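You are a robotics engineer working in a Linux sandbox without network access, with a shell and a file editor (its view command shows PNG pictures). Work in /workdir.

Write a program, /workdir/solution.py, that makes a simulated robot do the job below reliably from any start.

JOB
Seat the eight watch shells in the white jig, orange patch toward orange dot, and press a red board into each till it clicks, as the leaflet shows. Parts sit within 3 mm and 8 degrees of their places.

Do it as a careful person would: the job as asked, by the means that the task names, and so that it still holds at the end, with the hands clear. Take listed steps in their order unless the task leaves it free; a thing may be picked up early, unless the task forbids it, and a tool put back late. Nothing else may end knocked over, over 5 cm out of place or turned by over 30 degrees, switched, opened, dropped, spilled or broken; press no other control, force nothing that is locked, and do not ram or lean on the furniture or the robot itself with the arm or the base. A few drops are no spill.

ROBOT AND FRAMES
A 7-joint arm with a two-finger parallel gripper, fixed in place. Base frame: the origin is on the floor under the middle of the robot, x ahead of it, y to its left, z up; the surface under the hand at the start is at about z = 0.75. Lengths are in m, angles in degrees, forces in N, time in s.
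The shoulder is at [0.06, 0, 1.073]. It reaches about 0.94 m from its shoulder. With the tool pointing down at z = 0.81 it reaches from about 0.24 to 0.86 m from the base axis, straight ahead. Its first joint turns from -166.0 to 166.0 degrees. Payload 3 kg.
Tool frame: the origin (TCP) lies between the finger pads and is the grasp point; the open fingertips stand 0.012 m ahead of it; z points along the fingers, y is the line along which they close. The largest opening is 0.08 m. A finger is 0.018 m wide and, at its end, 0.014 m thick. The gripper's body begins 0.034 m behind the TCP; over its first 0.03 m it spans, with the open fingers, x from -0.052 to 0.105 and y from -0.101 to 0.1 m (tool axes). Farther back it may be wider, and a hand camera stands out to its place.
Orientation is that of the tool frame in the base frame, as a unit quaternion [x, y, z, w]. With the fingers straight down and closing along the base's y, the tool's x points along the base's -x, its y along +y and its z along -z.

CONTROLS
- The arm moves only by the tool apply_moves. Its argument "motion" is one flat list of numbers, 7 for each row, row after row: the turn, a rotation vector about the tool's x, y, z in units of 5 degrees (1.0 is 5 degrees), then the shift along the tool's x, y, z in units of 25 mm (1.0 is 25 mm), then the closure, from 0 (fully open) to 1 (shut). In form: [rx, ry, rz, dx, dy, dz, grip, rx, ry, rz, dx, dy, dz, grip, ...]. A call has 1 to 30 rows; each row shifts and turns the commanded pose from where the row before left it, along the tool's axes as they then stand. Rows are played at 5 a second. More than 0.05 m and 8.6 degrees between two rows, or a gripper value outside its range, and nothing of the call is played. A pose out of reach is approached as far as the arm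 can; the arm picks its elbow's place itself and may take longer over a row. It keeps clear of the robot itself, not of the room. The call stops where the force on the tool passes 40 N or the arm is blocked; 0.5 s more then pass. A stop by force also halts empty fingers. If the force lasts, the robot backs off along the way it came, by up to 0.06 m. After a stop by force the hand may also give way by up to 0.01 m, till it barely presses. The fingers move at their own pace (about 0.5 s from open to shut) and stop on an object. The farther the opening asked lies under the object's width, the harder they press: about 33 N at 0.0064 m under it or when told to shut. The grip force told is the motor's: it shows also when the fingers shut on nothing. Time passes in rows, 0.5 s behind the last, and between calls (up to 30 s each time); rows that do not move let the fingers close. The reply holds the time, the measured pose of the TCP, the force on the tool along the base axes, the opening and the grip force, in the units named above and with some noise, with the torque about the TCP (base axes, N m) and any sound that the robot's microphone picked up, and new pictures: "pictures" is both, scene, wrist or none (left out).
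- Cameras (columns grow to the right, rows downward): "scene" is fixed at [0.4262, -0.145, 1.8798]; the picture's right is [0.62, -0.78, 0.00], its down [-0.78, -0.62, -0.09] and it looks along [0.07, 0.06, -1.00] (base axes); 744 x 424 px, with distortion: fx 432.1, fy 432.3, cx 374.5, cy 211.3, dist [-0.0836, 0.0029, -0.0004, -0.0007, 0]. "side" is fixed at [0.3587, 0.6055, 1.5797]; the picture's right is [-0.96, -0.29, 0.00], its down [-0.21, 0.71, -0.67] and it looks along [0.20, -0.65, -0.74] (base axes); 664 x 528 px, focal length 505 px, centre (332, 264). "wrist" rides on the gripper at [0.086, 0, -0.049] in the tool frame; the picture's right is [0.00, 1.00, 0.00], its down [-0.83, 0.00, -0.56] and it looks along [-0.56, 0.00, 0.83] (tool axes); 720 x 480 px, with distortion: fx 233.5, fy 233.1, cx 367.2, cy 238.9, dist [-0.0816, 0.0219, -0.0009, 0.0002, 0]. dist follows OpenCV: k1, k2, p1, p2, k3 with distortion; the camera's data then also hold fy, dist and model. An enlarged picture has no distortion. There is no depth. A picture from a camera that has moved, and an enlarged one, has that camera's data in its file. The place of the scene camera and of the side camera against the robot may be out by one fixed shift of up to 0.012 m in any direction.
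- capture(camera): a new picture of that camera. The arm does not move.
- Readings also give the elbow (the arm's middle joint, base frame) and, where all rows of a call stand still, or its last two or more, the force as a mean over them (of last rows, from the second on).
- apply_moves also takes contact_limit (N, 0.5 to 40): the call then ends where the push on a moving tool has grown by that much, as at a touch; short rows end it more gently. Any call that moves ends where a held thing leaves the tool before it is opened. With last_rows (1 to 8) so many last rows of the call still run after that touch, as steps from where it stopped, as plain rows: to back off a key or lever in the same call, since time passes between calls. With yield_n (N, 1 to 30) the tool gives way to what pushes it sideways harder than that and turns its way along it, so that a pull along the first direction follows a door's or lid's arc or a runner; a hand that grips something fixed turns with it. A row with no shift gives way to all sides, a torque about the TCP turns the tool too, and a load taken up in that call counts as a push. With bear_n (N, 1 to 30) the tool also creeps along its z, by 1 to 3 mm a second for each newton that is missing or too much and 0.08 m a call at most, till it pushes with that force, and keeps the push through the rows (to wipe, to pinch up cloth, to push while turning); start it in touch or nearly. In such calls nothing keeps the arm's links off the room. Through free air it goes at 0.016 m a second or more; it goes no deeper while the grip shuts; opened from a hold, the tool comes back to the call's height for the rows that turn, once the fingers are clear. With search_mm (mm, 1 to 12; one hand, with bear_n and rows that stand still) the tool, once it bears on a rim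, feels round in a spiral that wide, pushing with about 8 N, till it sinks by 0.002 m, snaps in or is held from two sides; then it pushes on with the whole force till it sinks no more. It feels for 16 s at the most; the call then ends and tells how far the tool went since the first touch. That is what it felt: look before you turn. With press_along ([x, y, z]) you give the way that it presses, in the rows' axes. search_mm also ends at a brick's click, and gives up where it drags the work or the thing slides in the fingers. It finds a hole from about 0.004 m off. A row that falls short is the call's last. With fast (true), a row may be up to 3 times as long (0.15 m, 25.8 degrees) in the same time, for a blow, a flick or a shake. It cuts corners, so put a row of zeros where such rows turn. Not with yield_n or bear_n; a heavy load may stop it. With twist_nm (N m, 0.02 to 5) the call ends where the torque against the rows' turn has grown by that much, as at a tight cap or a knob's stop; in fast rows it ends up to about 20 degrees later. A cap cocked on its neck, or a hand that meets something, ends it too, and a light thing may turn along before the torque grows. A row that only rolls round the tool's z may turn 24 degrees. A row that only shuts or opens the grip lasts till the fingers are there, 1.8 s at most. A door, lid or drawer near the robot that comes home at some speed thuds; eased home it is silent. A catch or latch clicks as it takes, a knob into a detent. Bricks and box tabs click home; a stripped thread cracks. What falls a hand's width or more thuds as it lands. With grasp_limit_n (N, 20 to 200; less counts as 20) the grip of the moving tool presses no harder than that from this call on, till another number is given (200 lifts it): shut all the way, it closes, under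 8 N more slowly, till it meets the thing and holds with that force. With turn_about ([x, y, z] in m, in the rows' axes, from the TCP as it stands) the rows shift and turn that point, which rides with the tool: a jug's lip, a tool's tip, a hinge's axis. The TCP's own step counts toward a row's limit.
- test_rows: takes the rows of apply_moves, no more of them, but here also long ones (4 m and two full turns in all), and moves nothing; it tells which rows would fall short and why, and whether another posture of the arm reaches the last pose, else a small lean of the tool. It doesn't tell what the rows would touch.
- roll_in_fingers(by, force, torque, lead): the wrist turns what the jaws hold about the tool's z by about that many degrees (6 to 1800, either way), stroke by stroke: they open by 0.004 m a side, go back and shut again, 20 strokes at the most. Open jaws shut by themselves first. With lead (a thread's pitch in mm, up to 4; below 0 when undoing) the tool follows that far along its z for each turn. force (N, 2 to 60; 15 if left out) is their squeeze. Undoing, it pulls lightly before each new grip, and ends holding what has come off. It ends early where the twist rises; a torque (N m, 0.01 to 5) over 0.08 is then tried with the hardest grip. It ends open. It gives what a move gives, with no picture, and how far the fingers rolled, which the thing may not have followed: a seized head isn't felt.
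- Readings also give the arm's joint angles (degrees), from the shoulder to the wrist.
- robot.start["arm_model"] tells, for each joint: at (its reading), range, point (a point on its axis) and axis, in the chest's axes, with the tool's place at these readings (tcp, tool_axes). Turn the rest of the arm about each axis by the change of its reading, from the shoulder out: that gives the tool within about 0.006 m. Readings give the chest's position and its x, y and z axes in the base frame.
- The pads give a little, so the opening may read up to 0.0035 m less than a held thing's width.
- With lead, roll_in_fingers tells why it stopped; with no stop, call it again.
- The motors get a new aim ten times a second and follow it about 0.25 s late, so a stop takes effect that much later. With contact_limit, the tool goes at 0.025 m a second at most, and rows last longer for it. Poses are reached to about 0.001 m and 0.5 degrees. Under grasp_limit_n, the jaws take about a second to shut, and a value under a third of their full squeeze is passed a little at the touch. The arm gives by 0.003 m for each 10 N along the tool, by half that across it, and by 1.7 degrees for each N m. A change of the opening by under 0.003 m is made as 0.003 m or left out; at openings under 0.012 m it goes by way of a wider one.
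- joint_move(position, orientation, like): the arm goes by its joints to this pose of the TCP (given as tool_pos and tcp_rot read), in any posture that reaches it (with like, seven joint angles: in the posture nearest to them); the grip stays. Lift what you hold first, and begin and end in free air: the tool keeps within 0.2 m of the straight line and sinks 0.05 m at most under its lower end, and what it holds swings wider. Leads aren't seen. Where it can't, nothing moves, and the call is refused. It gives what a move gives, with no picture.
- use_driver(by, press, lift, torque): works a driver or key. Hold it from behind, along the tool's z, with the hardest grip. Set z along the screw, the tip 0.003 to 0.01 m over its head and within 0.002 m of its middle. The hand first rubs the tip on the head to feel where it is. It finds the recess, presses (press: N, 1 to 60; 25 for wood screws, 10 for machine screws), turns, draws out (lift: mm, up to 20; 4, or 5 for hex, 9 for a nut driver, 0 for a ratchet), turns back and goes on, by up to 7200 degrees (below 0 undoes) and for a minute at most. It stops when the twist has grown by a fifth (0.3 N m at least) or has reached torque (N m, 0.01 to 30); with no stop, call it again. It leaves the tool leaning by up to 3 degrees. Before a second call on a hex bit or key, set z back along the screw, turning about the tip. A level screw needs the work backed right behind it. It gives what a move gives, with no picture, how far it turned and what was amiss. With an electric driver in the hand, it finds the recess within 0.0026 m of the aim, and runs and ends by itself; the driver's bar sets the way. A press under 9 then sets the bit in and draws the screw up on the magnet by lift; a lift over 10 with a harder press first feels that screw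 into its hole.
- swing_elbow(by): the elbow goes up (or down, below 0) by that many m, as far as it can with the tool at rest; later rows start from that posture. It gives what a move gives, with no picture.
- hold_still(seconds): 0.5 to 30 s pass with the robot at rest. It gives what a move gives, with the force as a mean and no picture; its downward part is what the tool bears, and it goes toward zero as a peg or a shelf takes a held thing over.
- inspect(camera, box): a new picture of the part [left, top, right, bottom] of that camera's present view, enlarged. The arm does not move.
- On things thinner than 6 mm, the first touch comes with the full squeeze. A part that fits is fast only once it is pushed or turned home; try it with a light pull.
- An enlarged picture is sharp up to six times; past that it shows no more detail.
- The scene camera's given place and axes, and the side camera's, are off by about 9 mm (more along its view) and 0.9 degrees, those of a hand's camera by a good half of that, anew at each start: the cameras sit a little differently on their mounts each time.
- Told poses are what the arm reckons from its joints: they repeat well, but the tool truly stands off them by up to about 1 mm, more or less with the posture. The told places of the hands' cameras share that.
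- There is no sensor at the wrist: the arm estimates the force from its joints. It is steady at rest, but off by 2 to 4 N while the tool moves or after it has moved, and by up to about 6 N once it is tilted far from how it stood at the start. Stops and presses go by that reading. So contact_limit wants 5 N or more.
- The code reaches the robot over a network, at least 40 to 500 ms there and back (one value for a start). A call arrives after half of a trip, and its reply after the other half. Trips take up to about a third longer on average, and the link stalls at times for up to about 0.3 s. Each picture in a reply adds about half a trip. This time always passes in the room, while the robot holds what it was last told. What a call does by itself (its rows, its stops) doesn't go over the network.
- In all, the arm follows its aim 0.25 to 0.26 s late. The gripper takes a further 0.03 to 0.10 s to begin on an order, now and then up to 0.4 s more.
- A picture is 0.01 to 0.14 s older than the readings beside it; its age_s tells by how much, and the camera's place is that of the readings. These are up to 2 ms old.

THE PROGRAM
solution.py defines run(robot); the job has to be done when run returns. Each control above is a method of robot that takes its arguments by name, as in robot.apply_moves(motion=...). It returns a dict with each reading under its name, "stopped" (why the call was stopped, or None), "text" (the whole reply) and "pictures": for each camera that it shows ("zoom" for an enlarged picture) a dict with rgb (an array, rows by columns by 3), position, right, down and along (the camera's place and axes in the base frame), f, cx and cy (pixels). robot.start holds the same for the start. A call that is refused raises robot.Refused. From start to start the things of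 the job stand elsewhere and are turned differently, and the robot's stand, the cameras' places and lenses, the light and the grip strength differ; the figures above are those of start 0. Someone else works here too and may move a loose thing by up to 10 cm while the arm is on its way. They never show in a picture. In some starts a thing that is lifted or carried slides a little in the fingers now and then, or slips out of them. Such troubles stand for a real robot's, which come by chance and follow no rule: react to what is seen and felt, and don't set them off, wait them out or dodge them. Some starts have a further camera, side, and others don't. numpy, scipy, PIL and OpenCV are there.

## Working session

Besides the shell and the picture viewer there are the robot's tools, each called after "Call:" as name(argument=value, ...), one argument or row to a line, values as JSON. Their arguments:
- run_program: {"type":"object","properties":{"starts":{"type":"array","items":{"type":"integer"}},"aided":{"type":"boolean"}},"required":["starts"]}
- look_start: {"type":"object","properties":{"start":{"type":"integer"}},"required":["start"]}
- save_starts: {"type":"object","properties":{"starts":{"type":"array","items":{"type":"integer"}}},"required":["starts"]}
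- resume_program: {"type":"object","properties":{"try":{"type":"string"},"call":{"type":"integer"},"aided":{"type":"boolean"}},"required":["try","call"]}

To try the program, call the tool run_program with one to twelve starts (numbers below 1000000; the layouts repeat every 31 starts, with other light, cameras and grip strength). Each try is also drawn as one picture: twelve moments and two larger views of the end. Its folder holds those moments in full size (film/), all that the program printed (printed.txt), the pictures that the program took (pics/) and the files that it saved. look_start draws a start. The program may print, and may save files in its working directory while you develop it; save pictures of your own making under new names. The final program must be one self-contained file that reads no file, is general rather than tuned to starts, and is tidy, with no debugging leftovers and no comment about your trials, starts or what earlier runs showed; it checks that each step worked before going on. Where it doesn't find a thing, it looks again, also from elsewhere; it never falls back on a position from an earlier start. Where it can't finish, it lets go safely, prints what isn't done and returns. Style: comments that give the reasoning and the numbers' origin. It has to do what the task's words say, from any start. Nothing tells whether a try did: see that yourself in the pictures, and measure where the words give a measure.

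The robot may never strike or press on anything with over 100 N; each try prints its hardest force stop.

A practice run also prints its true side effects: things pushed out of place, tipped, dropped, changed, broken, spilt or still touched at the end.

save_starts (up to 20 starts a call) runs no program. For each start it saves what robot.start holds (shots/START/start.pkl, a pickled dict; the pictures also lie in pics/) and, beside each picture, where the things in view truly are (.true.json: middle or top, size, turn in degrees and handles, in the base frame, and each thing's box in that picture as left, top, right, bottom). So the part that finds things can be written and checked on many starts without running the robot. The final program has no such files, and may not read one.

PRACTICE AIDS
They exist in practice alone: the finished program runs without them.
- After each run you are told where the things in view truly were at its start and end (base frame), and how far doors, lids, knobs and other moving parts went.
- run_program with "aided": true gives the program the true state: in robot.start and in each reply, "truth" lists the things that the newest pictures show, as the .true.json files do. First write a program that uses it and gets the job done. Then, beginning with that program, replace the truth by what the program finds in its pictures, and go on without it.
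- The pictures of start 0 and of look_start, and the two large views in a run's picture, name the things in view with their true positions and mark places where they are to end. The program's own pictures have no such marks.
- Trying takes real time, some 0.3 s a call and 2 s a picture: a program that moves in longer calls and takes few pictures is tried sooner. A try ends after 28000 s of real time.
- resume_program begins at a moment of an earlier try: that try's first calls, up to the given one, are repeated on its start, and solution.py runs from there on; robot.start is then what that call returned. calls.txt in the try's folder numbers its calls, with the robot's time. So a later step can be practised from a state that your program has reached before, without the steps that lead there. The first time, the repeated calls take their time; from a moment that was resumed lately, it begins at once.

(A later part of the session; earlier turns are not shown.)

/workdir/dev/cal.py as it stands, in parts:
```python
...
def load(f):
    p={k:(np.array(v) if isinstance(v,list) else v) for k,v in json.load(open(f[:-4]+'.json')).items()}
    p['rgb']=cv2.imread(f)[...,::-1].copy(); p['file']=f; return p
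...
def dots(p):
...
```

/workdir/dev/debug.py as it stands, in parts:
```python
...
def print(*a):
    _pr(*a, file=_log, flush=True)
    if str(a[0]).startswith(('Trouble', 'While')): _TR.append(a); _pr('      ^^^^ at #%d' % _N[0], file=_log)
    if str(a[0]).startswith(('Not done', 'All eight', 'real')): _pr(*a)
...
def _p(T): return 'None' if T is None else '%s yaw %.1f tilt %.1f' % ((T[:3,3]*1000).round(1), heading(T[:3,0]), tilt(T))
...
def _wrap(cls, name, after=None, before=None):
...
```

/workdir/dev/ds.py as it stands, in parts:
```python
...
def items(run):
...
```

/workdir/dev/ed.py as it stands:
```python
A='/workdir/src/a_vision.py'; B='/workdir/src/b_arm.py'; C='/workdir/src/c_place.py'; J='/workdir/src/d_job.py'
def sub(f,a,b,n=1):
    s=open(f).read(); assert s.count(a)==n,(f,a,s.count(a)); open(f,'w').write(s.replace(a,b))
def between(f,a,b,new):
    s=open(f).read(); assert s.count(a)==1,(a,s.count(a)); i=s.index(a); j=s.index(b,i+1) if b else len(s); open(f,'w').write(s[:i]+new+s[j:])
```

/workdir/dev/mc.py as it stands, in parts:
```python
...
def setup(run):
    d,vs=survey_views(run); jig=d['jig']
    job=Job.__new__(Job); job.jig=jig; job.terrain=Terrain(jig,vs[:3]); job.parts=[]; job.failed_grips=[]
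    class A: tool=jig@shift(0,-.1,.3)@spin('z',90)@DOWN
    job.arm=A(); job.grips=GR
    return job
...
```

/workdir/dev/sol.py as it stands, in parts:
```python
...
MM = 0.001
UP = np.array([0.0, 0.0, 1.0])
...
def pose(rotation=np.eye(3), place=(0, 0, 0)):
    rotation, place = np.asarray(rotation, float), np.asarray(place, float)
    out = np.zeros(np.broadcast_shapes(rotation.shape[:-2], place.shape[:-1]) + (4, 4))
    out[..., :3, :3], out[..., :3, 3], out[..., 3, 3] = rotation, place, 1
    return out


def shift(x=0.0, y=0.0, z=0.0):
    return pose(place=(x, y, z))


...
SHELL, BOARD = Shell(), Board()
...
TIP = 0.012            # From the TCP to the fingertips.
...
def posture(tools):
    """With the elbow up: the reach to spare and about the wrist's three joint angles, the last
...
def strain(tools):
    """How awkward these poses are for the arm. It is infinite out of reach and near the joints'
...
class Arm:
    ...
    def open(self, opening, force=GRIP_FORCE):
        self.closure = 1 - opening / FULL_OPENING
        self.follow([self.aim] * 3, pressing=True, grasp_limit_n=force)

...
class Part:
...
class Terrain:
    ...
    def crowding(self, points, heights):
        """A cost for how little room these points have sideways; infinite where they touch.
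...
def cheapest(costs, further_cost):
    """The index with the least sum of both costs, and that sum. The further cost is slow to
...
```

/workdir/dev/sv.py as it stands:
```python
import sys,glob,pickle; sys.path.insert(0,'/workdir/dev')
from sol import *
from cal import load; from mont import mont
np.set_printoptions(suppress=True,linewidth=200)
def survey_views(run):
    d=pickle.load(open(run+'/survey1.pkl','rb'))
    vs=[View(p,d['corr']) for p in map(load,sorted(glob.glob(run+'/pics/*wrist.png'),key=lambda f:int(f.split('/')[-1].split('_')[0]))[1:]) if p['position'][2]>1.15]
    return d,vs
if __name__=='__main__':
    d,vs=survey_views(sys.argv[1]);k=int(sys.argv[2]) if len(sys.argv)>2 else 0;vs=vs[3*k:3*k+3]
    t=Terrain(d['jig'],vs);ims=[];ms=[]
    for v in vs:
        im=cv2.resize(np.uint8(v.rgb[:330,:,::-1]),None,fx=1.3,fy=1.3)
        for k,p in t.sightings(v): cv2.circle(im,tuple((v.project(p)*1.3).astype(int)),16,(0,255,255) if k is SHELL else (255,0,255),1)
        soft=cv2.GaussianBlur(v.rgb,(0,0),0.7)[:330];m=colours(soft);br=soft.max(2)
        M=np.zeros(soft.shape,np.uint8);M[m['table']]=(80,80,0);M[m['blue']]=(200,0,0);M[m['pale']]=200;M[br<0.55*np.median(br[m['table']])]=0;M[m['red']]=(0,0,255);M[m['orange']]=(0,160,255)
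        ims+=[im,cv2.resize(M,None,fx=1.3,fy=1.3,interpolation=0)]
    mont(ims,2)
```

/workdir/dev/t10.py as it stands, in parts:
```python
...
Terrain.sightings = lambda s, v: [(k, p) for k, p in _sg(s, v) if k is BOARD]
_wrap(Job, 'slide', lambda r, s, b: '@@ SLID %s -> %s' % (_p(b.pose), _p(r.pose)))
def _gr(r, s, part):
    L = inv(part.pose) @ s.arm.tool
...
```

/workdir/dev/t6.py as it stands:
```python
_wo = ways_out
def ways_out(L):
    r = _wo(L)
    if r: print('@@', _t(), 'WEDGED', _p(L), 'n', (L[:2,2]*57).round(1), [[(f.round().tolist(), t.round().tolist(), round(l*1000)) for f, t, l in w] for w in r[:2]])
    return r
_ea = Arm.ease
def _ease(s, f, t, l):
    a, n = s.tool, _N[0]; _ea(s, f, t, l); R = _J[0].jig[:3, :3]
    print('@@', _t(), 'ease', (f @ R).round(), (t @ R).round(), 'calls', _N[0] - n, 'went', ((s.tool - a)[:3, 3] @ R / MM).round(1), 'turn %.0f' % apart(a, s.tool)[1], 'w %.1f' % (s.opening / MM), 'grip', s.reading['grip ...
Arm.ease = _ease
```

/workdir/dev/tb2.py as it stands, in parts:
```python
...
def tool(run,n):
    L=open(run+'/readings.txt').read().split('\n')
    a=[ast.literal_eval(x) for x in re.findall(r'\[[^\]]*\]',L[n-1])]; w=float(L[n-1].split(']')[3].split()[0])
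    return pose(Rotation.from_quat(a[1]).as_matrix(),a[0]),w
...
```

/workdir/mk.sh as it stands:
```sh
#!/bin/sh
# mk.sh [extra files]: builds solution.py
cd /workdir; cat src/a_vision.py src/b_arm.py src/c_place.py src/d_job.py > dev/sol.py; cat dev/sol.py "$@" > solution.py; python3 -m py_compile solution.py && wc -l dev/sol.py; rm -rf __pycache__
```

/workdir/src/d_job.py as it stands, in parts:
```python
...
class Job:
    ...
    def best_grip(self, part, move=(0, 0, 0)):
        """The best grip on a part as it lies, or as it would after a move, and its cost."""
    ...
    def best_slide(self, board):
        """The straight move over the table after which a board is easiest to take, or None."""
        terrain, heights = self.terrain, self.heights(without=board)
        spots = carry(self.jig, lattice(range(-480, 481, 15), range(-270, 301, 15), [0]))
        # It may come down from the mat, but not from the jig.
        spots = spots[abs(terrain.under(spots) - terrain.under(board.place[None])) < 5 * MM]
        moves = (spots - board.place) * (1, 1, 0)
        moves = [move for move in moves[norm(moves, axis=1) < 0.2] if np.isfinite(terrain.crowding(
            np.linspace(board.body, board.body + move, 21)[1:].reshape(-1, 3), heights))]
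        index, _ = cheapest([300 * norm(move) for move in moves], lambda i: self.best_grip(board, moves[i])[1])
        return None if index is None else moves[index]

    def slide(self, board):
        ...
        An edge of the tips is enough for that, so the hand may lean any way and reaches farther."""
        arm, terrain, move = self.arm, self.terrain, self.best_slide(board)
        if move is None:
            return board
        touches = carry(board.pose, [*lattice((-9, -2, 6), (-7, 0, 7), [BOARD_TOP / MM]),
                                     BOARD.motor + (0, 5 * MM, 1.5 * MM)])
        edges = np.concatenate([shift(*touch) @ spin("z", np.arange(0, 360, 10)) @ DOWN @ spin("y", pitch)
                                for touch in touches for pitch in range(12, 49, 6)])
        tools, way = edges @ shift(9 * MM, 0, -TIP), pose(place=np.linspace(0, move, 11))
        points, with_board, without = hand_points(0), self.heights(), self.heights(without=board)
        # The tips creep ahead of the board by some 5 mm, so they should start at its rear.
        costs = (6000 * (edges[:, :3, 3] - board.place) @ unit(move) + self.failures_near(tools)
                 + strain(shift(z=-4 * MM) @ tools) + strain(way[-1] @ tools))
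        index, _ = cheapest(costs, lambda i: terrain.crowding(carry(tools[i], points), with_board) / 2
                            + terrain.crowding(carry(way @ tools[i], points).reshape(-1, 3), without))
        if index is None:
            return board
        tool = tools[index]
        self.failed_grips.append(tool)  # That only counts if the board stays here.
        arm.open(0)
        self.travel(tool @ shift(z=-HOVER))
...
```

```bash
cd /workdir && grep -B6 -A2 "passed its limit" runs/036_start66/log.txt | cut -c1-150; grep -B3 "passed its limit" runs/036_start4/log.txt | cut -c1-150; sed -n '205,210p;258,261p' runs/036_start66/readings.txt | cut -c1-170; sed -n '196,199p' runs/036_start4/readings.txt | cut -c1-170; grep -B3 -A1 "leads out of reach" runs/036_start*/log.txt | cut -c1-170
```

```text
@@ ======= trial 3 [ 828.7 -438.   750.1] yaw -95.4 tilt 0.0 cost inf # 191
 425.1 #193    look_again board: [ 739.  -326.5  780.1] yaw -95.6 tilt 0.1 share 0.74 | vs guess [-0.4 -0.  -0.1] yaw -0.1 tilt 0.2
 430.3 #195    feel left [0.4 0.6 0.2] F [0.8, -1.2, -0.6] 
 435.5 #199    look_again board: [ 739.5 -326.6  750.1] yaw -95.0 tilt 0.3 share 0.88 | vs guess [ 0.5 -0.1 -0.2] yaw 0.1 tilt 0.3
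 451.7 #204    feel left [-0.3 -0.3 -0.9] F [0.4, -2.6, 0.7] 
 456.6 #208    bear @@ depth 5.0 1.7 F [-1.4, -2.4, 8.3]
 463.2 #209    follow stopped=stopped in row 30: the force on the tool passed its limit at 40 N (the readings are from after the stop); the commanded 
 473.3 #213    look_at board near [ 0.831 -0.441  0.75 ]: [ 801.8 -404.6  751.3] yaw -91.4 tilt 0.4 share 0.82
@@ PUSH touch [  5. -17.   4.] tilt 36 F [-1.8  0.2  7.6] [-1.  -2.1  0.6] move [  92. -115.   -0.] err [-34.  -32.7   1. ] yaw 3.6 tilt 0.2
--
@@ ======= trial 4 [ 867.7 -330.2  750.1] yaw 60.4 tilt 0.0 cost inf # 241
 547.2 #244    look_again board: [ 739.9 -326.3  780.2] yaw 60.1 tilt 0.3 share 0.70 | vs guess [0.5 0.  0. ] yaw -0.0 tilt 0.5
 552.4 #246    feel left [ 0.1 -0.5 -0.3] F [0.2, -1.9, -0.1] 
 557.5 #250    look_again board: [ 739.5 -327.2  750. ] yaw 60.8 tilt 0.1 share 0.85 | vs guess [-0.   0.3  0.2] yaw 0.1 tilt 0.0
 582.7 #255    feel left [ 0.8  0.7 -0. ] F [0.2, -1.8, -0.9] 
 587.6 #259    bear @@ depth 5.0 1.3 F [-2.3, -0.2, 6.2]
 590.6 #260    follow stopped=stopped in row 12: the force on the tool passed its limit at 40 N (the readings are from after the stop); the commanded 
 607.3 #266    look_at board near [ 0.872 -0.33   0.75 ]: None share 0.00
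@@ PUSH touch [-2.  7.  3.] tilt 48 F [-2.5  1.6  7.1] [ 0.3 -1.4  1.8] move [132.  -3.   0.] err None
 425.7 #189    look_again board: [ 738.4 -327.2  749.9] yaw -0.5 tilt 0.2 share 0.84 | vs guess [ 0.1 -0.   0.1] yaw -0.1 tilt 0.2
 446.7 #194    feel left [-0.1  0.3 -0.1] F [-1.4, 1.4, 1.0] 
 451.4 #198    bear @@ depth 5.0 0.8 F [-4.8, 4.8, 10.4]
 452.4 #199    follow stopped=stopped in row 2: the force on the tool passed its limit at 40 N (the readings are from after the stop); the commanded p
205 apply_moves 2 [0.722, -0.3306, 0.7739] [0.861, -0.403, 0.281, 0.131] [0.3, -2.4, 0.8] 0.0 0.0 [-15.3, 53.5, -17.4, 93.6, -54.8, 2.8, -97.5] None
206 apply_moves 5 [0.722, -0.3299, 0.7682] [0.861, -0.403, 0.281, 0.131] [0.5, -2.6, 2.1] 0.0 0.1 [-14.8, 54.4, -18.0, 93.2, -55.0, 2.4, -96.8] None
207 apply_moves 1 [0.722, -0.3299, 0.768] [0.861, -0.403, 0.282, 0.131] [-1.0, -2.4, 6.5] 0.0 0.1 [-14.7, 54.5, -18.2, 93.1, -55.0, 2.3, -96.6] None
208 apply_moves 1 [0.722, -0.3299, 0.7679] [0.861, -0.403, 0.282, 0.131] [-1.4, -2.4, 8.3] 0.0 0.5 [-14.6, 54.5, -18.3, 93.1, -55.0, 2.2, -96.5] None
209 apply_moves 30 [0.7898, -0.4144, 0.7674] [0.863, -0.401, 0.281, 0.127] [-0.6, -4.7, 1.3] 0.0 0.0 [-31.8, 69.6, 1.7, 63.1, -43.8, 17.1, -123.1] stopped in row 30: the 
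210 apply_moves 4 [0.7903, -0.4145, 0.7972] [0.862, -0.401, 0.281, 0.128] [0.8, -2.2, -1.4] 0.0 0.1 [-32.3, 65.3, 2.5, 66.5, -43.7, 18.1, -123.7] None
258 apply_moves 1 [0.73, -0.3266, 0.7665] [0.899, 0.158, 0.401, -0.071] [-1.9, -0.5, 4.4] 0.0 22.4 [-36.0, 54.9, 8.7, 87.2, 79.9, 29.9, 57.5] None
259 apply_moves 1 [0.7301, -0.3267, 0.7662] [0.899, 0.158, 0.401, -0.07] [-2.3, -0.2, 6.2] 0.0 22.3 [-36.0, 54.9, 8.7, 87.1, 79.9, 29.9, 57.4] None
260 apply_moves 30 [0.7687, -0.3294, 0.7671] [0.899, 0.16, 0.403, -0.067] [0.5, -3.2, 0.9] 0.01 0.1 [-32.8, 60.0, 7.0, 77.9, 75.8, 30.2, 64.3] stopped in row 12: the forc
261 apply_moves 4 [0.7689, -0.3289, 0.7961] [0.899, 0.159, 0.402, -0.068] [2.0, -3.1, -0.7] 0.0 0.1 [-32.6, 56.1, 6.5, 80.6, 74.8, 30.8, 66.3] None
196 apply_moves 5 [0.7274, -0.3273, 0.7671] [0.902, 0.242, 0.346, -0.093] [-2.9, 3.6, 5.0] 0.0 27.0 [-37.6, 55.6, 9.3, 85.1, 59.8, 34.4, 66.9] None
197 apply_moves 1 [0.7274, -0.3273, 0.767] [0.902, 0.242, 0.346, -0.093] [-3.5, 3.7, 6.9] 0.0 27.0 [-37.6, 55.6, 9.4, 85.1, 59.9, 34.4, 66.8] None
198 apply_moves 1 [0.7275, -0.3273, 0.7669] [0.901, 0.243, 0.347, -0.093] [-4.8, 4.8, 10.4] 0.0 27.4 [-37.7, 55.6, 9.4, 85.0, 59.9, 34.3, 66.7] None
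199 apply_moves 30 [0.7273, -0.3274, 0.7673] [0.902, 0.243, 0.346, -0.093] [-2.8, 1.5, 2.6] 0.0 0.2 [-37.6, 55.5, 9.4, 85.2, 60.0, 34.3, 66.8] stopped in row 2: the force
runs/036_start4/log.txt-@@ ======= trial 5 [ 842.7 -410.6  749.9] yaw -106.6 tilt 0.0 cost inf # 340
runs/036_start4/log.txt- 802.5 #343    look_again board: [ 738.8 -326.9  779.3] yaw -106.2 tilt 0.4 share 0.77 | vs guess [-0.2 -0.4 -0.3] yaw -0.1 tilt 0.4
runs/036_start4/log.txt- 807.2 #345    feel left [-0.1  0.  -0.1] F [-1.7, -0.1, 1.0] 
runs/036_start4/log.txt:Trouble @@ the way leads out of reach
runs/036_start4/log.txt-      ^^^^ at #349
--
runs/036_start66/log.txt-@@ ======= trial 1 [ 887.  -297.9  750.1] yaw -123.6 tilt 0.0 cost inf # 109
runs/036_start66/log.txt- 249.0 #111    look_again board: [ 739.  -326.   780.5] yaw -123.4 tilt 0.2 share 0.80 | vs guess [-0.3 -0.2 -0.1] yaw 0.0 tilt 0.1
runs/036_start66/log.txt- 254.0 #113    feel left [ 0.1 -1.4  0.6] F [-1.0, -1.9, -1.3] 
runs/036_start66/log.txt:Trouble @@ the way leads out of reach
runs/036_start66/log.txt-      ^^^^ at #116
```

```bash
cd /workdir && sed -n '113,118p' runs/036_start66/readings.txt | cut -c1-190; cd dev; python3 - <<'E'
from tb2 import *
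for n in (113,115,116):
    T,_=tool('/workdir/runs/036_start66',n); print(np.round(posture(T),3),strain(T),strain(T@shift(z=-.04)))
E
grep SURVEY ../runs/036_start66/log.txt | cut -c1-130
```

```text
113 apply_moves 12 [0.7238, -0.3533, 0.7752] [0.224, 0.961, 0.148, -0.068] [-1.0, -1.9, -1.3] 0.0027 19.4 [-30.8, 75.2, -1.6, 38.9, 15.4, 79.3, -9.7] None
114 apply_moves 3 [0.7237, -0.353, 0.7751] [0.224, 0.961, 0.148, -0.068] [-1.0, -1.9, -1.2] 0.0138 0.1 [-30.8, 75.2, -1.6, 38.9, 15.4, 79.3, -9.8] None
115 apply_moves 5 [0.7248, -0.3584, 0.79] [0.224, 0.961, 0.148, -0.068] [0.8, -2.0, -2.4] 0.0138 0.0 [-31.2, 76.2, -1.5, 34.9, 15.2, 82.3, -9.3] None
116 apply_moves 5 [0.7248, -0.3671, 0.818] [0.224, 0.961, 0.148, -0.068] [1.0, 0.0, -1.1] 0.0138 0.0 [-32.3, 78.9, -0.6, 25.9, 14.0, 88.5, -8.2] None
117 apply_moves 4 [0.7249, -0.3668, 0.8489] [0.224, 0.961, 0.148, -0.068] [-0.5, -1.0, -1.6] 0.0138 0.0 [-33.8, 72.9, 4.2, 32.6, 9.4, 87.7, -7.3] None
118 apply_moves 3 [0.7248, -0.3667, 0.8487] [0.224, 0.961, 0.148, -0.068] [-0.5, -1.0, -1.5] 0.0798 0.0 [-33.9, 72.9, 4.2, 32.5, 9.4, 87.8, -7.3] None
[ 0.004  2.386 78.824 35.578] 31.16081639082571 inf
[ 0.002  1.777 81.59  35.914] 34.08073999798247 inf
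[-0.     0.394 88.104 36.771] inf inf
  98.7 #47    survey SURVEY blue ['[539.4 314.1 750.1] yaw 14.3 tilt 0.0', '[ 536.5 -339.6  750.1] yaw 1.0 tilt 0.0'] leaflet [[0.
 218.6 #99    survey SURVEY blue ['[538.5 313.7 750.1] yaw 14.2 tilt 0.0', '[ 536.5 -340.6  750.1] yaw 1.0 tilt 0.0'] leaflet [[0.
 315.9 #143    survey SURVEY blue ['[539.7 315.  750.1] yaw 14.0 tilt 0.0', '[ 537.  -338.7  750.1] yaw 0.9 tilt 0.0'] leaflet [[0
 402.2 #182    survey SURVEY blue ['[539.3 314.5 750.1] yaw 14.0 tilt 0.0', '[ 536.6 -339.7  750.1] yaw 1.0 tilt 0.0'] leaflet [[0
 670.3 #297    survey SURVEY blue ['[538.8 313.7 750.1] yaw 14.2 tilt 0.0', '[ 536.5 -341.2  750.1] yaw 0.9 tilt 0.0'] leaflet [[0
 799.1 #350    survey SURVEY blue ['[539.5 314.8 750.1] yaw 13.9 tilt 0.0', '[ 536.9 -339.6  750.1] yaw 1.0 tilt 0.0'] leaflet [[0
1612.6 #655    survey SURVEY blue ['[539.2 313.8 750.1] yaw 14.3 tilt 0.0', '[ 524.3 -348.3  750.1] yaw 5.1 tilt 0.0'] leaflet [[0
```

```bash
cd /workdir/dev && cat > e7.py <<'E'
from ed import *
between(J,"        moves = [move for move in moves[","        return None if index is None else moves[index]",'''        moves = moves[norm(moves, axis=1) < 0.2]
        costs = [500 * norm(move) + terrain.crowding(
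            np.linspace(board.body, board.body + move, 21)[2:].reshape(-1, 3), heights) for move in moves]
        index, _ = cheapest(costs, lambda i: self.best_grip(board, moves[i])[1])
''')
sub(J,'''        tools, way = edges @ shift(9 * MM, 0, -TIP), pose(place=np.linspace(0, move, 11))
''','''        tools = edges @ shift(9 * MM, 0, -TIP)
        way = pose(place=np.linspace(0, move, 11) - 3 * MM * UP)  # Pressing takes them that low.
''')
sub(J,"strain(shift(z=-4 * MM) @ tools) + strain(way[-1] @ tools))","strain(way[0] @ tools) + strain(way[-1] @ tools))")
s=open('/workdir/dev/t6.py').read()+"_wrap(Job, 'slide', lambda r, s, b: '@@ SLID %s -> %s' % (_p(b.pose), _p(r.pose)))\n"
open('/workdir/dev/t6.py','w').write(s)
E
python3 e7.py && cd .. && ./mk.sh dev/debug.py dev/t6.py && cd dev && cat > mc7.py <<'E'
from mc3 import *
# grips chosen for the boards as first surveyed
runs={}
for r in sorted(glob.glob('/workdir/runs/011_*'))+sorted(glob.glob('/workdir/runs/027_*')):
    s=int(r.split('start')[-1])
    if s<16: runs[s]=r
for s,r in sorted(runs.items()):
    job=setup(r); d=pickle.load(open(r+'/survey1.pkl','rb'))
    job.parts=[Part(SHELL if k=='shell' else BOARD,p) for k,p,n in d['parts']]
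    o=[]
    for p in job.parts:
        g,c=job.best_grip(p)
        if c>25: o.append('%s%.0f%s%s'%(p.kind.name[0],c,'e' if g and p.kind is BOARD and g.width>.01 else '','W' if p.kind is BOARD and ways_out(inv(job.jig)@p.pose) else ''))
    print(s,len(job.parts),o)
E
python3 mc7.py
```

```text
1552 dev/sol.py
0 16 ['b133', 'b38', 'b77', 'b67']
1 16 ['b74', 'b71', 'b120', 'b95', 'b67']
2 16 ['b36W', 'b63', 'b47', 'b38']
3 16 ['b29', 'b26', 'b36', 'b122', 'b72', 's49', 's64']
4 16 ['b68', 'b62', 'b98', 'b34']
5 16 ['b114', 'b45', 'b70', 'b60', 'b35', 'b136', 's33', 's78', 's45']
6 16 ['b177e', 'b26', 'b54', 'b118', 'b29']
7 16 ['b82', 's27']
8 16 ['b101', 'b33']
9 16 ['b28', 'b78', 'b44', 'b139', 's27', 's45']
10 16 ['b66', 'b126e', 'b57', 'b50', 'b144', 's57']
11 16 ['b54', 'b53', 'b151']
12 16 ['b84', 'b115', 'b140', 'b64', 'b40']
13 16 ['b64', 'b164', 'b34', 's54', 's27', 's49', 's148']
14 16 ['b73', 'b77', 'b67', 'b44', 'b30', 'b30', 's31']
15 16 ['b27', 'b41', 'b270e', 'b31', 'b66', 's32']
```

Call:
run_program(
  starts=[15,4],
)

```text
start 15: the program ran to its end; ended at 1005 s after 564 calls; force stops 0; side effects: none; picture: runs/037_start15/film.png
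truly, at the start (base frame, m): bare watch shell middle [0.516, 0.505, 0.759], turned -87.0 degrees; bare watch shell middle [0.511, 0.431, 0.759], turned -94.0 degrees; bare watch shell middle [0.572, 0.501, 0.759], turned 75.0 degrees; bare watch shell middle [0.566, 0.427, 0.759], turned -96.0 degrees; bare watch shell middle [0.627, 0.497, 0.759], turned -105.0 degrees; bare watch shell middle [0.622, 0.423, 0.759], turned 90.0 degrees; bare watch shell middle [0.683, 0.493, 0.759], turned -96.0 degrees; bare watch shell middle [0.678, 0.419, 0.759], turned -84.0 degrees; red watch board middle [0.549, -0.347, 0.761], turned 22.0 degrees; red watch board middle [0.784, -0.364, 0.761], turned 133.0 degrees; red watch board middle [0.495, 0.053, 0.761], turned -25.0 degrees; red watch board middle [0.466, -0.112, 0.761], turned -100.0 degrees; red watch board middle [0.478, -0.249, 0.761], turned 78.0 degrees; red watch board middle [0.835, -0.163, 0.761], turned -1.0 degrees; red watch board middle [0.649, -0.092, 0.761], turned 99.0 degrees; red watch board middle [0.667, -0.316, 0.765], turned 40.0 degrees
truly, at the end (base frame, m): bare watch shell middle [0.646, 0.068, 0.771], turned -90.0 degrees; bare watch shell middle [0.575, 0.138, 0.771], turned -90.0 degrees; bare watch shell middle [0.644, 0.138, 0.771], turned -90.0 degrees; bare watch shell middle [0.576, 0.068, 0.771], turned -90.0 degrees; bare watch shell middle [0.645, 0.208, 0.771], turned -90.0 degrees; bare watch shell middle [0.645, -0.002, 0.771], turned -90.0 degrees; bare watch shell middle [0.575, -0.003, 0.771], turned -90.0 degrees; bare watch shell middle [0.575, 0.207, 0.771], turned -90.0 degrees; red watch board middle [0.637, 0.2, 0.781], turned -90.0 degrees; red watch board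 middle [0.638, 0.061, 0.781], turned -90.0 degrees; red watch board middle [0.568, 0.061, 0.781], turned -90.0 degrees; red watch board middle [0.637, 0.13, 0.781], turned -90.0 degrees; red watch board middle [0.638, -0.01, 0.781], turned -90.0 degrees; red watch board middle [0.567, -0.01, 0.781], turned -90.0 degrees; red watch board middle [0.568, 0.2, 0.781], turned -91.0 degrees; red watch board middle [0.568, 0.131, 0.781], turned -90.0 degrees
All eight shells are seated, and each board has clicked home.
real 648 cpu 37 troubles 0

start 4: the program ran to its end; ended at 1108 s after 663 calls; force stops 0; side effects: none; picture: runs/037_start4/film.png
truly, at the start (base frame, m): bare watch shell middle [0.449, 0.336, 0.759], turned -70.0 degrees; bare watch shell middle [0.465, 0.264, 0.759], turned -77.0 degrees; bare watch shell middle [0.504, 0.348, 0.759], turned 92.0 degrees; bare watch shell middle [0.52, 0.276, 0.759], turned -80.0 degrees; bare watch shell middle [0.559, 0.36, 0.759], turned -88.0 degrees; bare watch shell middle [0.575, 0.288, 0.759], turned 106.0 degrees; bare watch shell middle [0.613, 0.373, 0.759], turned -79.0 degrees; bare watch shell middle [0.629, 0.3, 0.759], turned -68.0 degrees; red watch board middle [0.422, -0.235, 0.762], turned -67.0 degrees; red watch board middle [0.451, -0.448, 0.765], turned 81.0 degrees; red watch board middle [0.41, -0.314, 0.767], turned -132.0 degrees; red watch board middle [0.533, -0.069, 0.773], turned -54.0 degrees; red watch board middle [0.581, -0.468, 0.761], turned -12.0 degrees; red watch board middle [0.529, -0.335, 0.767], turned 19.0 degrees; red watch board middle [0.719, -0.079, 0.761], turned -38.0 degrees; red watch board middle [0.632, -0.191, 0.761], turned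 95.0 degrees
truly, at the end (base frame, m): bare watch shell middle [0.575, -0.031, 0.771], turned -90.0 degrees; bare watch shell middle [0.575, -0.102, 0.771], turned -90.0 degrees; bare watch shell middle [0.645, -0.102, 0.771], turned -90.0 degrees; bare watch shell middle [0.575, 0.038, 0.771], turned -89.0 degrees; bare watch shell middle [0.645, 0.108, 0.771], turned -90.0 degrees; bare watch shell middle [0.645, -0.032, 0.771], turned -90.0 degrees; bare watch shell middle [0.576, 0.108, 0.771], turned -90.0 degrees; bare watch shell middle [0.645, 0.038, 0.771], turned -90.0 degrees; red watch board middle [0.637, 0.031, 0.781], turned -90.0 degrees; red watch board middle [0.568, 0.101, 0.781], turned -91.0 degrees; red watch board middle [0.638, -0.11, 0.781], turned -90.0 degrees; red watch board middle [0.637, -0.039, 0.781], turned -90.0 degrees; red watch board middle [0.637, 0.1, 0.781], turned -90.0 degrees; red watch board middle [0.567, -0.039, 0.781], turned -90.0 degrees; red watch board middle [0.567, -0.109, 0.781], turned -90.0 degrees; red watch board middle [0.567, 0.031, 0.781], turned -90.0 degrees
All eight shells are seated, and each board has clicked home.
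real 713 cpu 42 troubles 2
```

```bash
cd /workdir && for s in 15 4; do echo "#### $s"; grep -E "SLID|^Trouble|^While|\^\^|stopped=[^N]" runs/037_start$s/log.txt | cut -c1-150; done
```

```text
#### 15
#### 4
 513.5 #309    follow stopped=stopped in row 9: the held thing left the tool; the commanded pose is now the measured one heard=None F [0.0, -1.2, 1.0]
Trouble: stopped in row 9: the held thing left the tool; the commanded pose is now the measured one.
      ^^^^ at #309
 990.3 #597    follow stopped=stopped in row 11: the held thing left the tool; the commanded pose is now the measured one heard=None F [-0.1, -1.0, 1.
Trouble: stopped in row 11: the held thing left the tool; the commanded pose is now the measured one.
      ^^^^ at #597
```

```bash
cd /workdir/dev && cat > e8.py <<'E'
from ed import *
between(A,"The wrist camera is first calibrated","Poses are 4 x 4",'''The wrist camera is first calibrated on the jig's dots. Parts are then found by
fitting their edges in enlarged pictures, again before each grip, and once more
in the fingers, so that a moved or slid part costs no accuracy. A board is only
1 mm thick and can't be pinched off the table; it is carried, with the lightest
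grip, by its battery, which stands up on stiff leads.

Boards that lie on the jig are cleared off first, and eased out where they are
wedged between the nests. A part that can't be taken the way it has to go in
(too far, tilted, hemmed in) is put on a free spot and taken anew. After any
mishap the table is surveyed again, and the job goes on from what is seen.

''')
E
python3 e8.py; sed -n 322,420p ../src/a_vision.py; cd ..; ./mk.sh; awk 'length>110' solution.py | wc -l; awk 'length>100' solution.py | wc -l; python3 - <<'E'
import ast,re,collections
s=open('/workdir/solution.py').read(); t=ast.parse(s)
names=set()
for n in ast.walk(t):
    if isinstance(n,(ast.FunctionDef,ast.ClassDef)): names.add(n.name)
    if isinstance(n,ast.Name) and isinstance(n.ctx,ast.Store): names.add(n.id)
    if isinstance(n,ast.Attribute) and isinstance(n.ctx,ast.Store): names.add(n.attr)
    if isinstance(n,ast.alias): names.add(n.asname or n.name)
used=collections.Counter([n.id for n in ast.walk(t) if isinstance(n,ast.Name) and isinstance(n.ctx,ast.Load)]+[n.attr for n in ast.walk(t) if isinstance(n,ast.Attribute) and isinstance(n.ctx,ast.Load)])
print([n for n in names if not used[n]])
for f in ast.walk(t):
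    if isinstance(f,ast.FunctionDef):
        st={n.id for n in ast.walk(f) if isinstance(n,ast.Name) and isinstance(n.ctx,ast.Store)}|{a.arg for a in f.args.args}
        ld={n.id for n in ast.walk(f) if isinstance(n,ast.Name) and isinstance(n.ctx,ast.Load)}
        if st-ld-{'_','self'}: print(f.name,st-ld-{'_','self'})
E
```

```text
        inside = view.shows(carry(frame, points)) & (sample(view.fingers, pixels[None])[0] < 0.5)
        along = unit(view.project(carry(frame, points + 1e-4 * np.cross(UP, normals))) - pixels)
        across = np.column_stack([-along[:, 1], along[:, 0]])
        per_mm = view.scale(frame[:3, 3]) * MM
        step = max(reach * per_mm, 3.0) / 12
        soft = cv2.GaussianBlur(view.rgb, (0, 0), max(0.8, step))
        lines = pixels[:, None] + across[:, None] * step * np.arange(-14, 15)[:, None]
        profile = dot(sample(soft, lines), tints[:, None])
        fall = profile[:, :-2] - profile[:, 2:]
        crests = fall[:, 1:-1] * (fall[:, 1:-1] >= np.maximum(fall[:, :-2], fall[:, 2:]))
        best = 1 + np.argmax(crests * np.exp(-(np.arange(-12, 13) / 16) ** 2), axis=1)
        before, top, after = (fall[np.arange(len(best)), best + i] for i in (-1, 0, 1))
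        vertex = np.clip((after - before) / np.maximum(2 * (2 * top - before - after), 1e-6), -1, 1)
        found = pixels + across * ((best - 13 + vertex) * step)[:, None]
        clear = inside & (top >= np.maximum(before, after))
        clear &= top > max(0.2 * np.percentile(top, 75), 0.8)
        # Gauss-Newton with Cauchy weights; the damping (mm, and 20 mm for a radian) holds
        # what a picture barely tells.
        for _ in range(4):
            to_camera = inv(view.pose) @ frame
            local = carry(to_camera, points)
            flat = local[:, :2] / local[:, 2:]
            miss = dot(found - flat * view.focal - view.centre, across)
            slope = np.column_stack([across, -dot(across, flat)]) * view.focal[0] / local[:, 2:]
            slope = slope @ to_camera[:3, :3]
            jacobian = np.hstack([np.cross(points, slope), slope])
            weighted = jacobian.T * clear / (1 + (miss / (2.5 * step)) ** 2) ** 2
            damping = np.diag(np.repeat([20.0, 1 / MM], 3) * per_mm) ** 2 * 0.02 * reach ** 2
            frame = frame @ nudge(np.linalg.solve(weighted @ jacobian + damping, weighted @ miss))
        met = clear & (abs(miss) < max(0.12 * per_mm, 0.8))
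        share = met.sum() / max(inside.sum(), 0.65 * len(points))
    return share, frame


def best_fit(fits):
    return max(fits, key=lambda fit: fit[0])


# Turns to try in a search: every 12 degrees about the vertical, level and tilted all round.
SEARCH_TURNS = np.concatenate(
    [spin("z", way) @ spin("y", lean) @ spin("z", np.arange(0, 360, 12) - way)
     for lean, ways in ((0, 1), (16, 6), (32, 10)) for way in np.arange(ways) * 360 / ways])


def search(view, kind, near, within):
    """The best fit (share, pose) of a part in any turn, up to `within` from a point."""
    place, tint, radius = kind.mark
    shrink = min(1.0, 1 / (view.scale(near) * 0.6 * MM))  # Down to 0.6 mm a pixel.
    per_metre = view.scale(near) * shrink
    small = cv2.resize(view.rgb, None, fx=shrink, fy=shrink, interpolation=cv2.INTER_AREA)
    glow = np.clip(small @ np.float32(tint) / (small.mean(axis=2) + 20) - 0.12, 0, 0.25)
    glow = cv2.GaussianBlur(glow, (0, 0), radius * per_metre, borderType=cv2.BORDER_CONSTANT)
    rows, columns = np.indices(glow.shape)
    middle = view.project(near) * shrink
    glow[np.hypot(columns - middle[0], rows - middle[1]) > (within + 0.01) * per_metre] = 0
    small = cv2.GaussianBlur(small, (0, 0), 0.7 * MM * per_metre)
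    points, normals, tints = (a[::2] for a in kind.seen_edges(UP, rough=True))
    offsets = lattice(np.arange(-6, 6.1, 1.5), np.arange(-6, 6.1, 1.5), [0])[:, :2] * per_metre
    fits = [(0.0, None)]
    for peak in peaks(glow, 0.025 * per_metre, max(0.01, 0.4 * glow.max()), 3):
        anchor = view.on_plane([(peak + 0.5) / shrink], near[2] + place[2])[0]
        frames = shift(*anchor) @ SEARCH_TURNS @ shift(*-place)
        inner, outer = (view.project(carry(frames, points + side * MM * normals)) * shrink - 0.5
                        for side in (-1, 1))
        scores = np.array([
            np.tanh(np.einsum("fpc,pc->fp", sample(small, inner + offset)
                              - sample(small, outer + offset), tints) / 30).mean(axis=1)
            for offset in offsets])
        tried = []
        for index in np.argsort(-scores.max(axis=0)):
            if any(apart(frames[index], other)[1] < 25 for other in tried):
                continue
            tried.append(frames[index])
            move = view.pose[:3, :2] @ offsets[np.argmax(scores[:, index])] / per_metre
            fits.append(refine(view, kind, shift(*move) @ frames[index]))
            if len(tried) == 10 or fits[-1][0] > GOOD_FIT:
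                break
        if best_fit(fits)[0] > FAIR_FIT:
            break
    frame = best_fit(fits)[1]
    if frame is not None:
        # A flat thing looks nearly the same with its normal mirrored in the line of sight.
        sight = unit(view.pose[:3, 3] - frame[:3, 3]) @ frame[:3, :3]
        mirror = unit(np.cross(UP, sight)) * 2 * np.radians(angle(UP, sight))
        fits += [refine(view, kind, frame @ nudge([*turn, 0, 0, 0])) for turn in (0 * UP, mirror)]
        fits.append(refine(view, kind, best_fit(fits)[1]))  # The distance settles slowest.
    return best_fit(fits)


def locate(view, kind, guess, within):
    """The pose of a part that should be about at `guess`, or None."""
    fits = [refine(view, kind, guess), refine(view, kind, guess, (0.9, 0.7, 0.6, 0.45, 0.45))]
    for rise in (0, -4, 4, -8, 8):  # A search counts on the height, which a slide changes.
        if best_fit(fits)[0] < (FAIR_FIT if rise else GOOD_FIT):
            fits.append(search(view, kind, guess[:3, 3] + rise * MM * UP, within))
    share, frame = best_fit(fits)
    return frame if share > FAIR_FIT and apart(frame, guess)[0] < within else None

1556 dev/sol.py
1
31
['run', '_', '__init__']
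hidden {'normals'}
```

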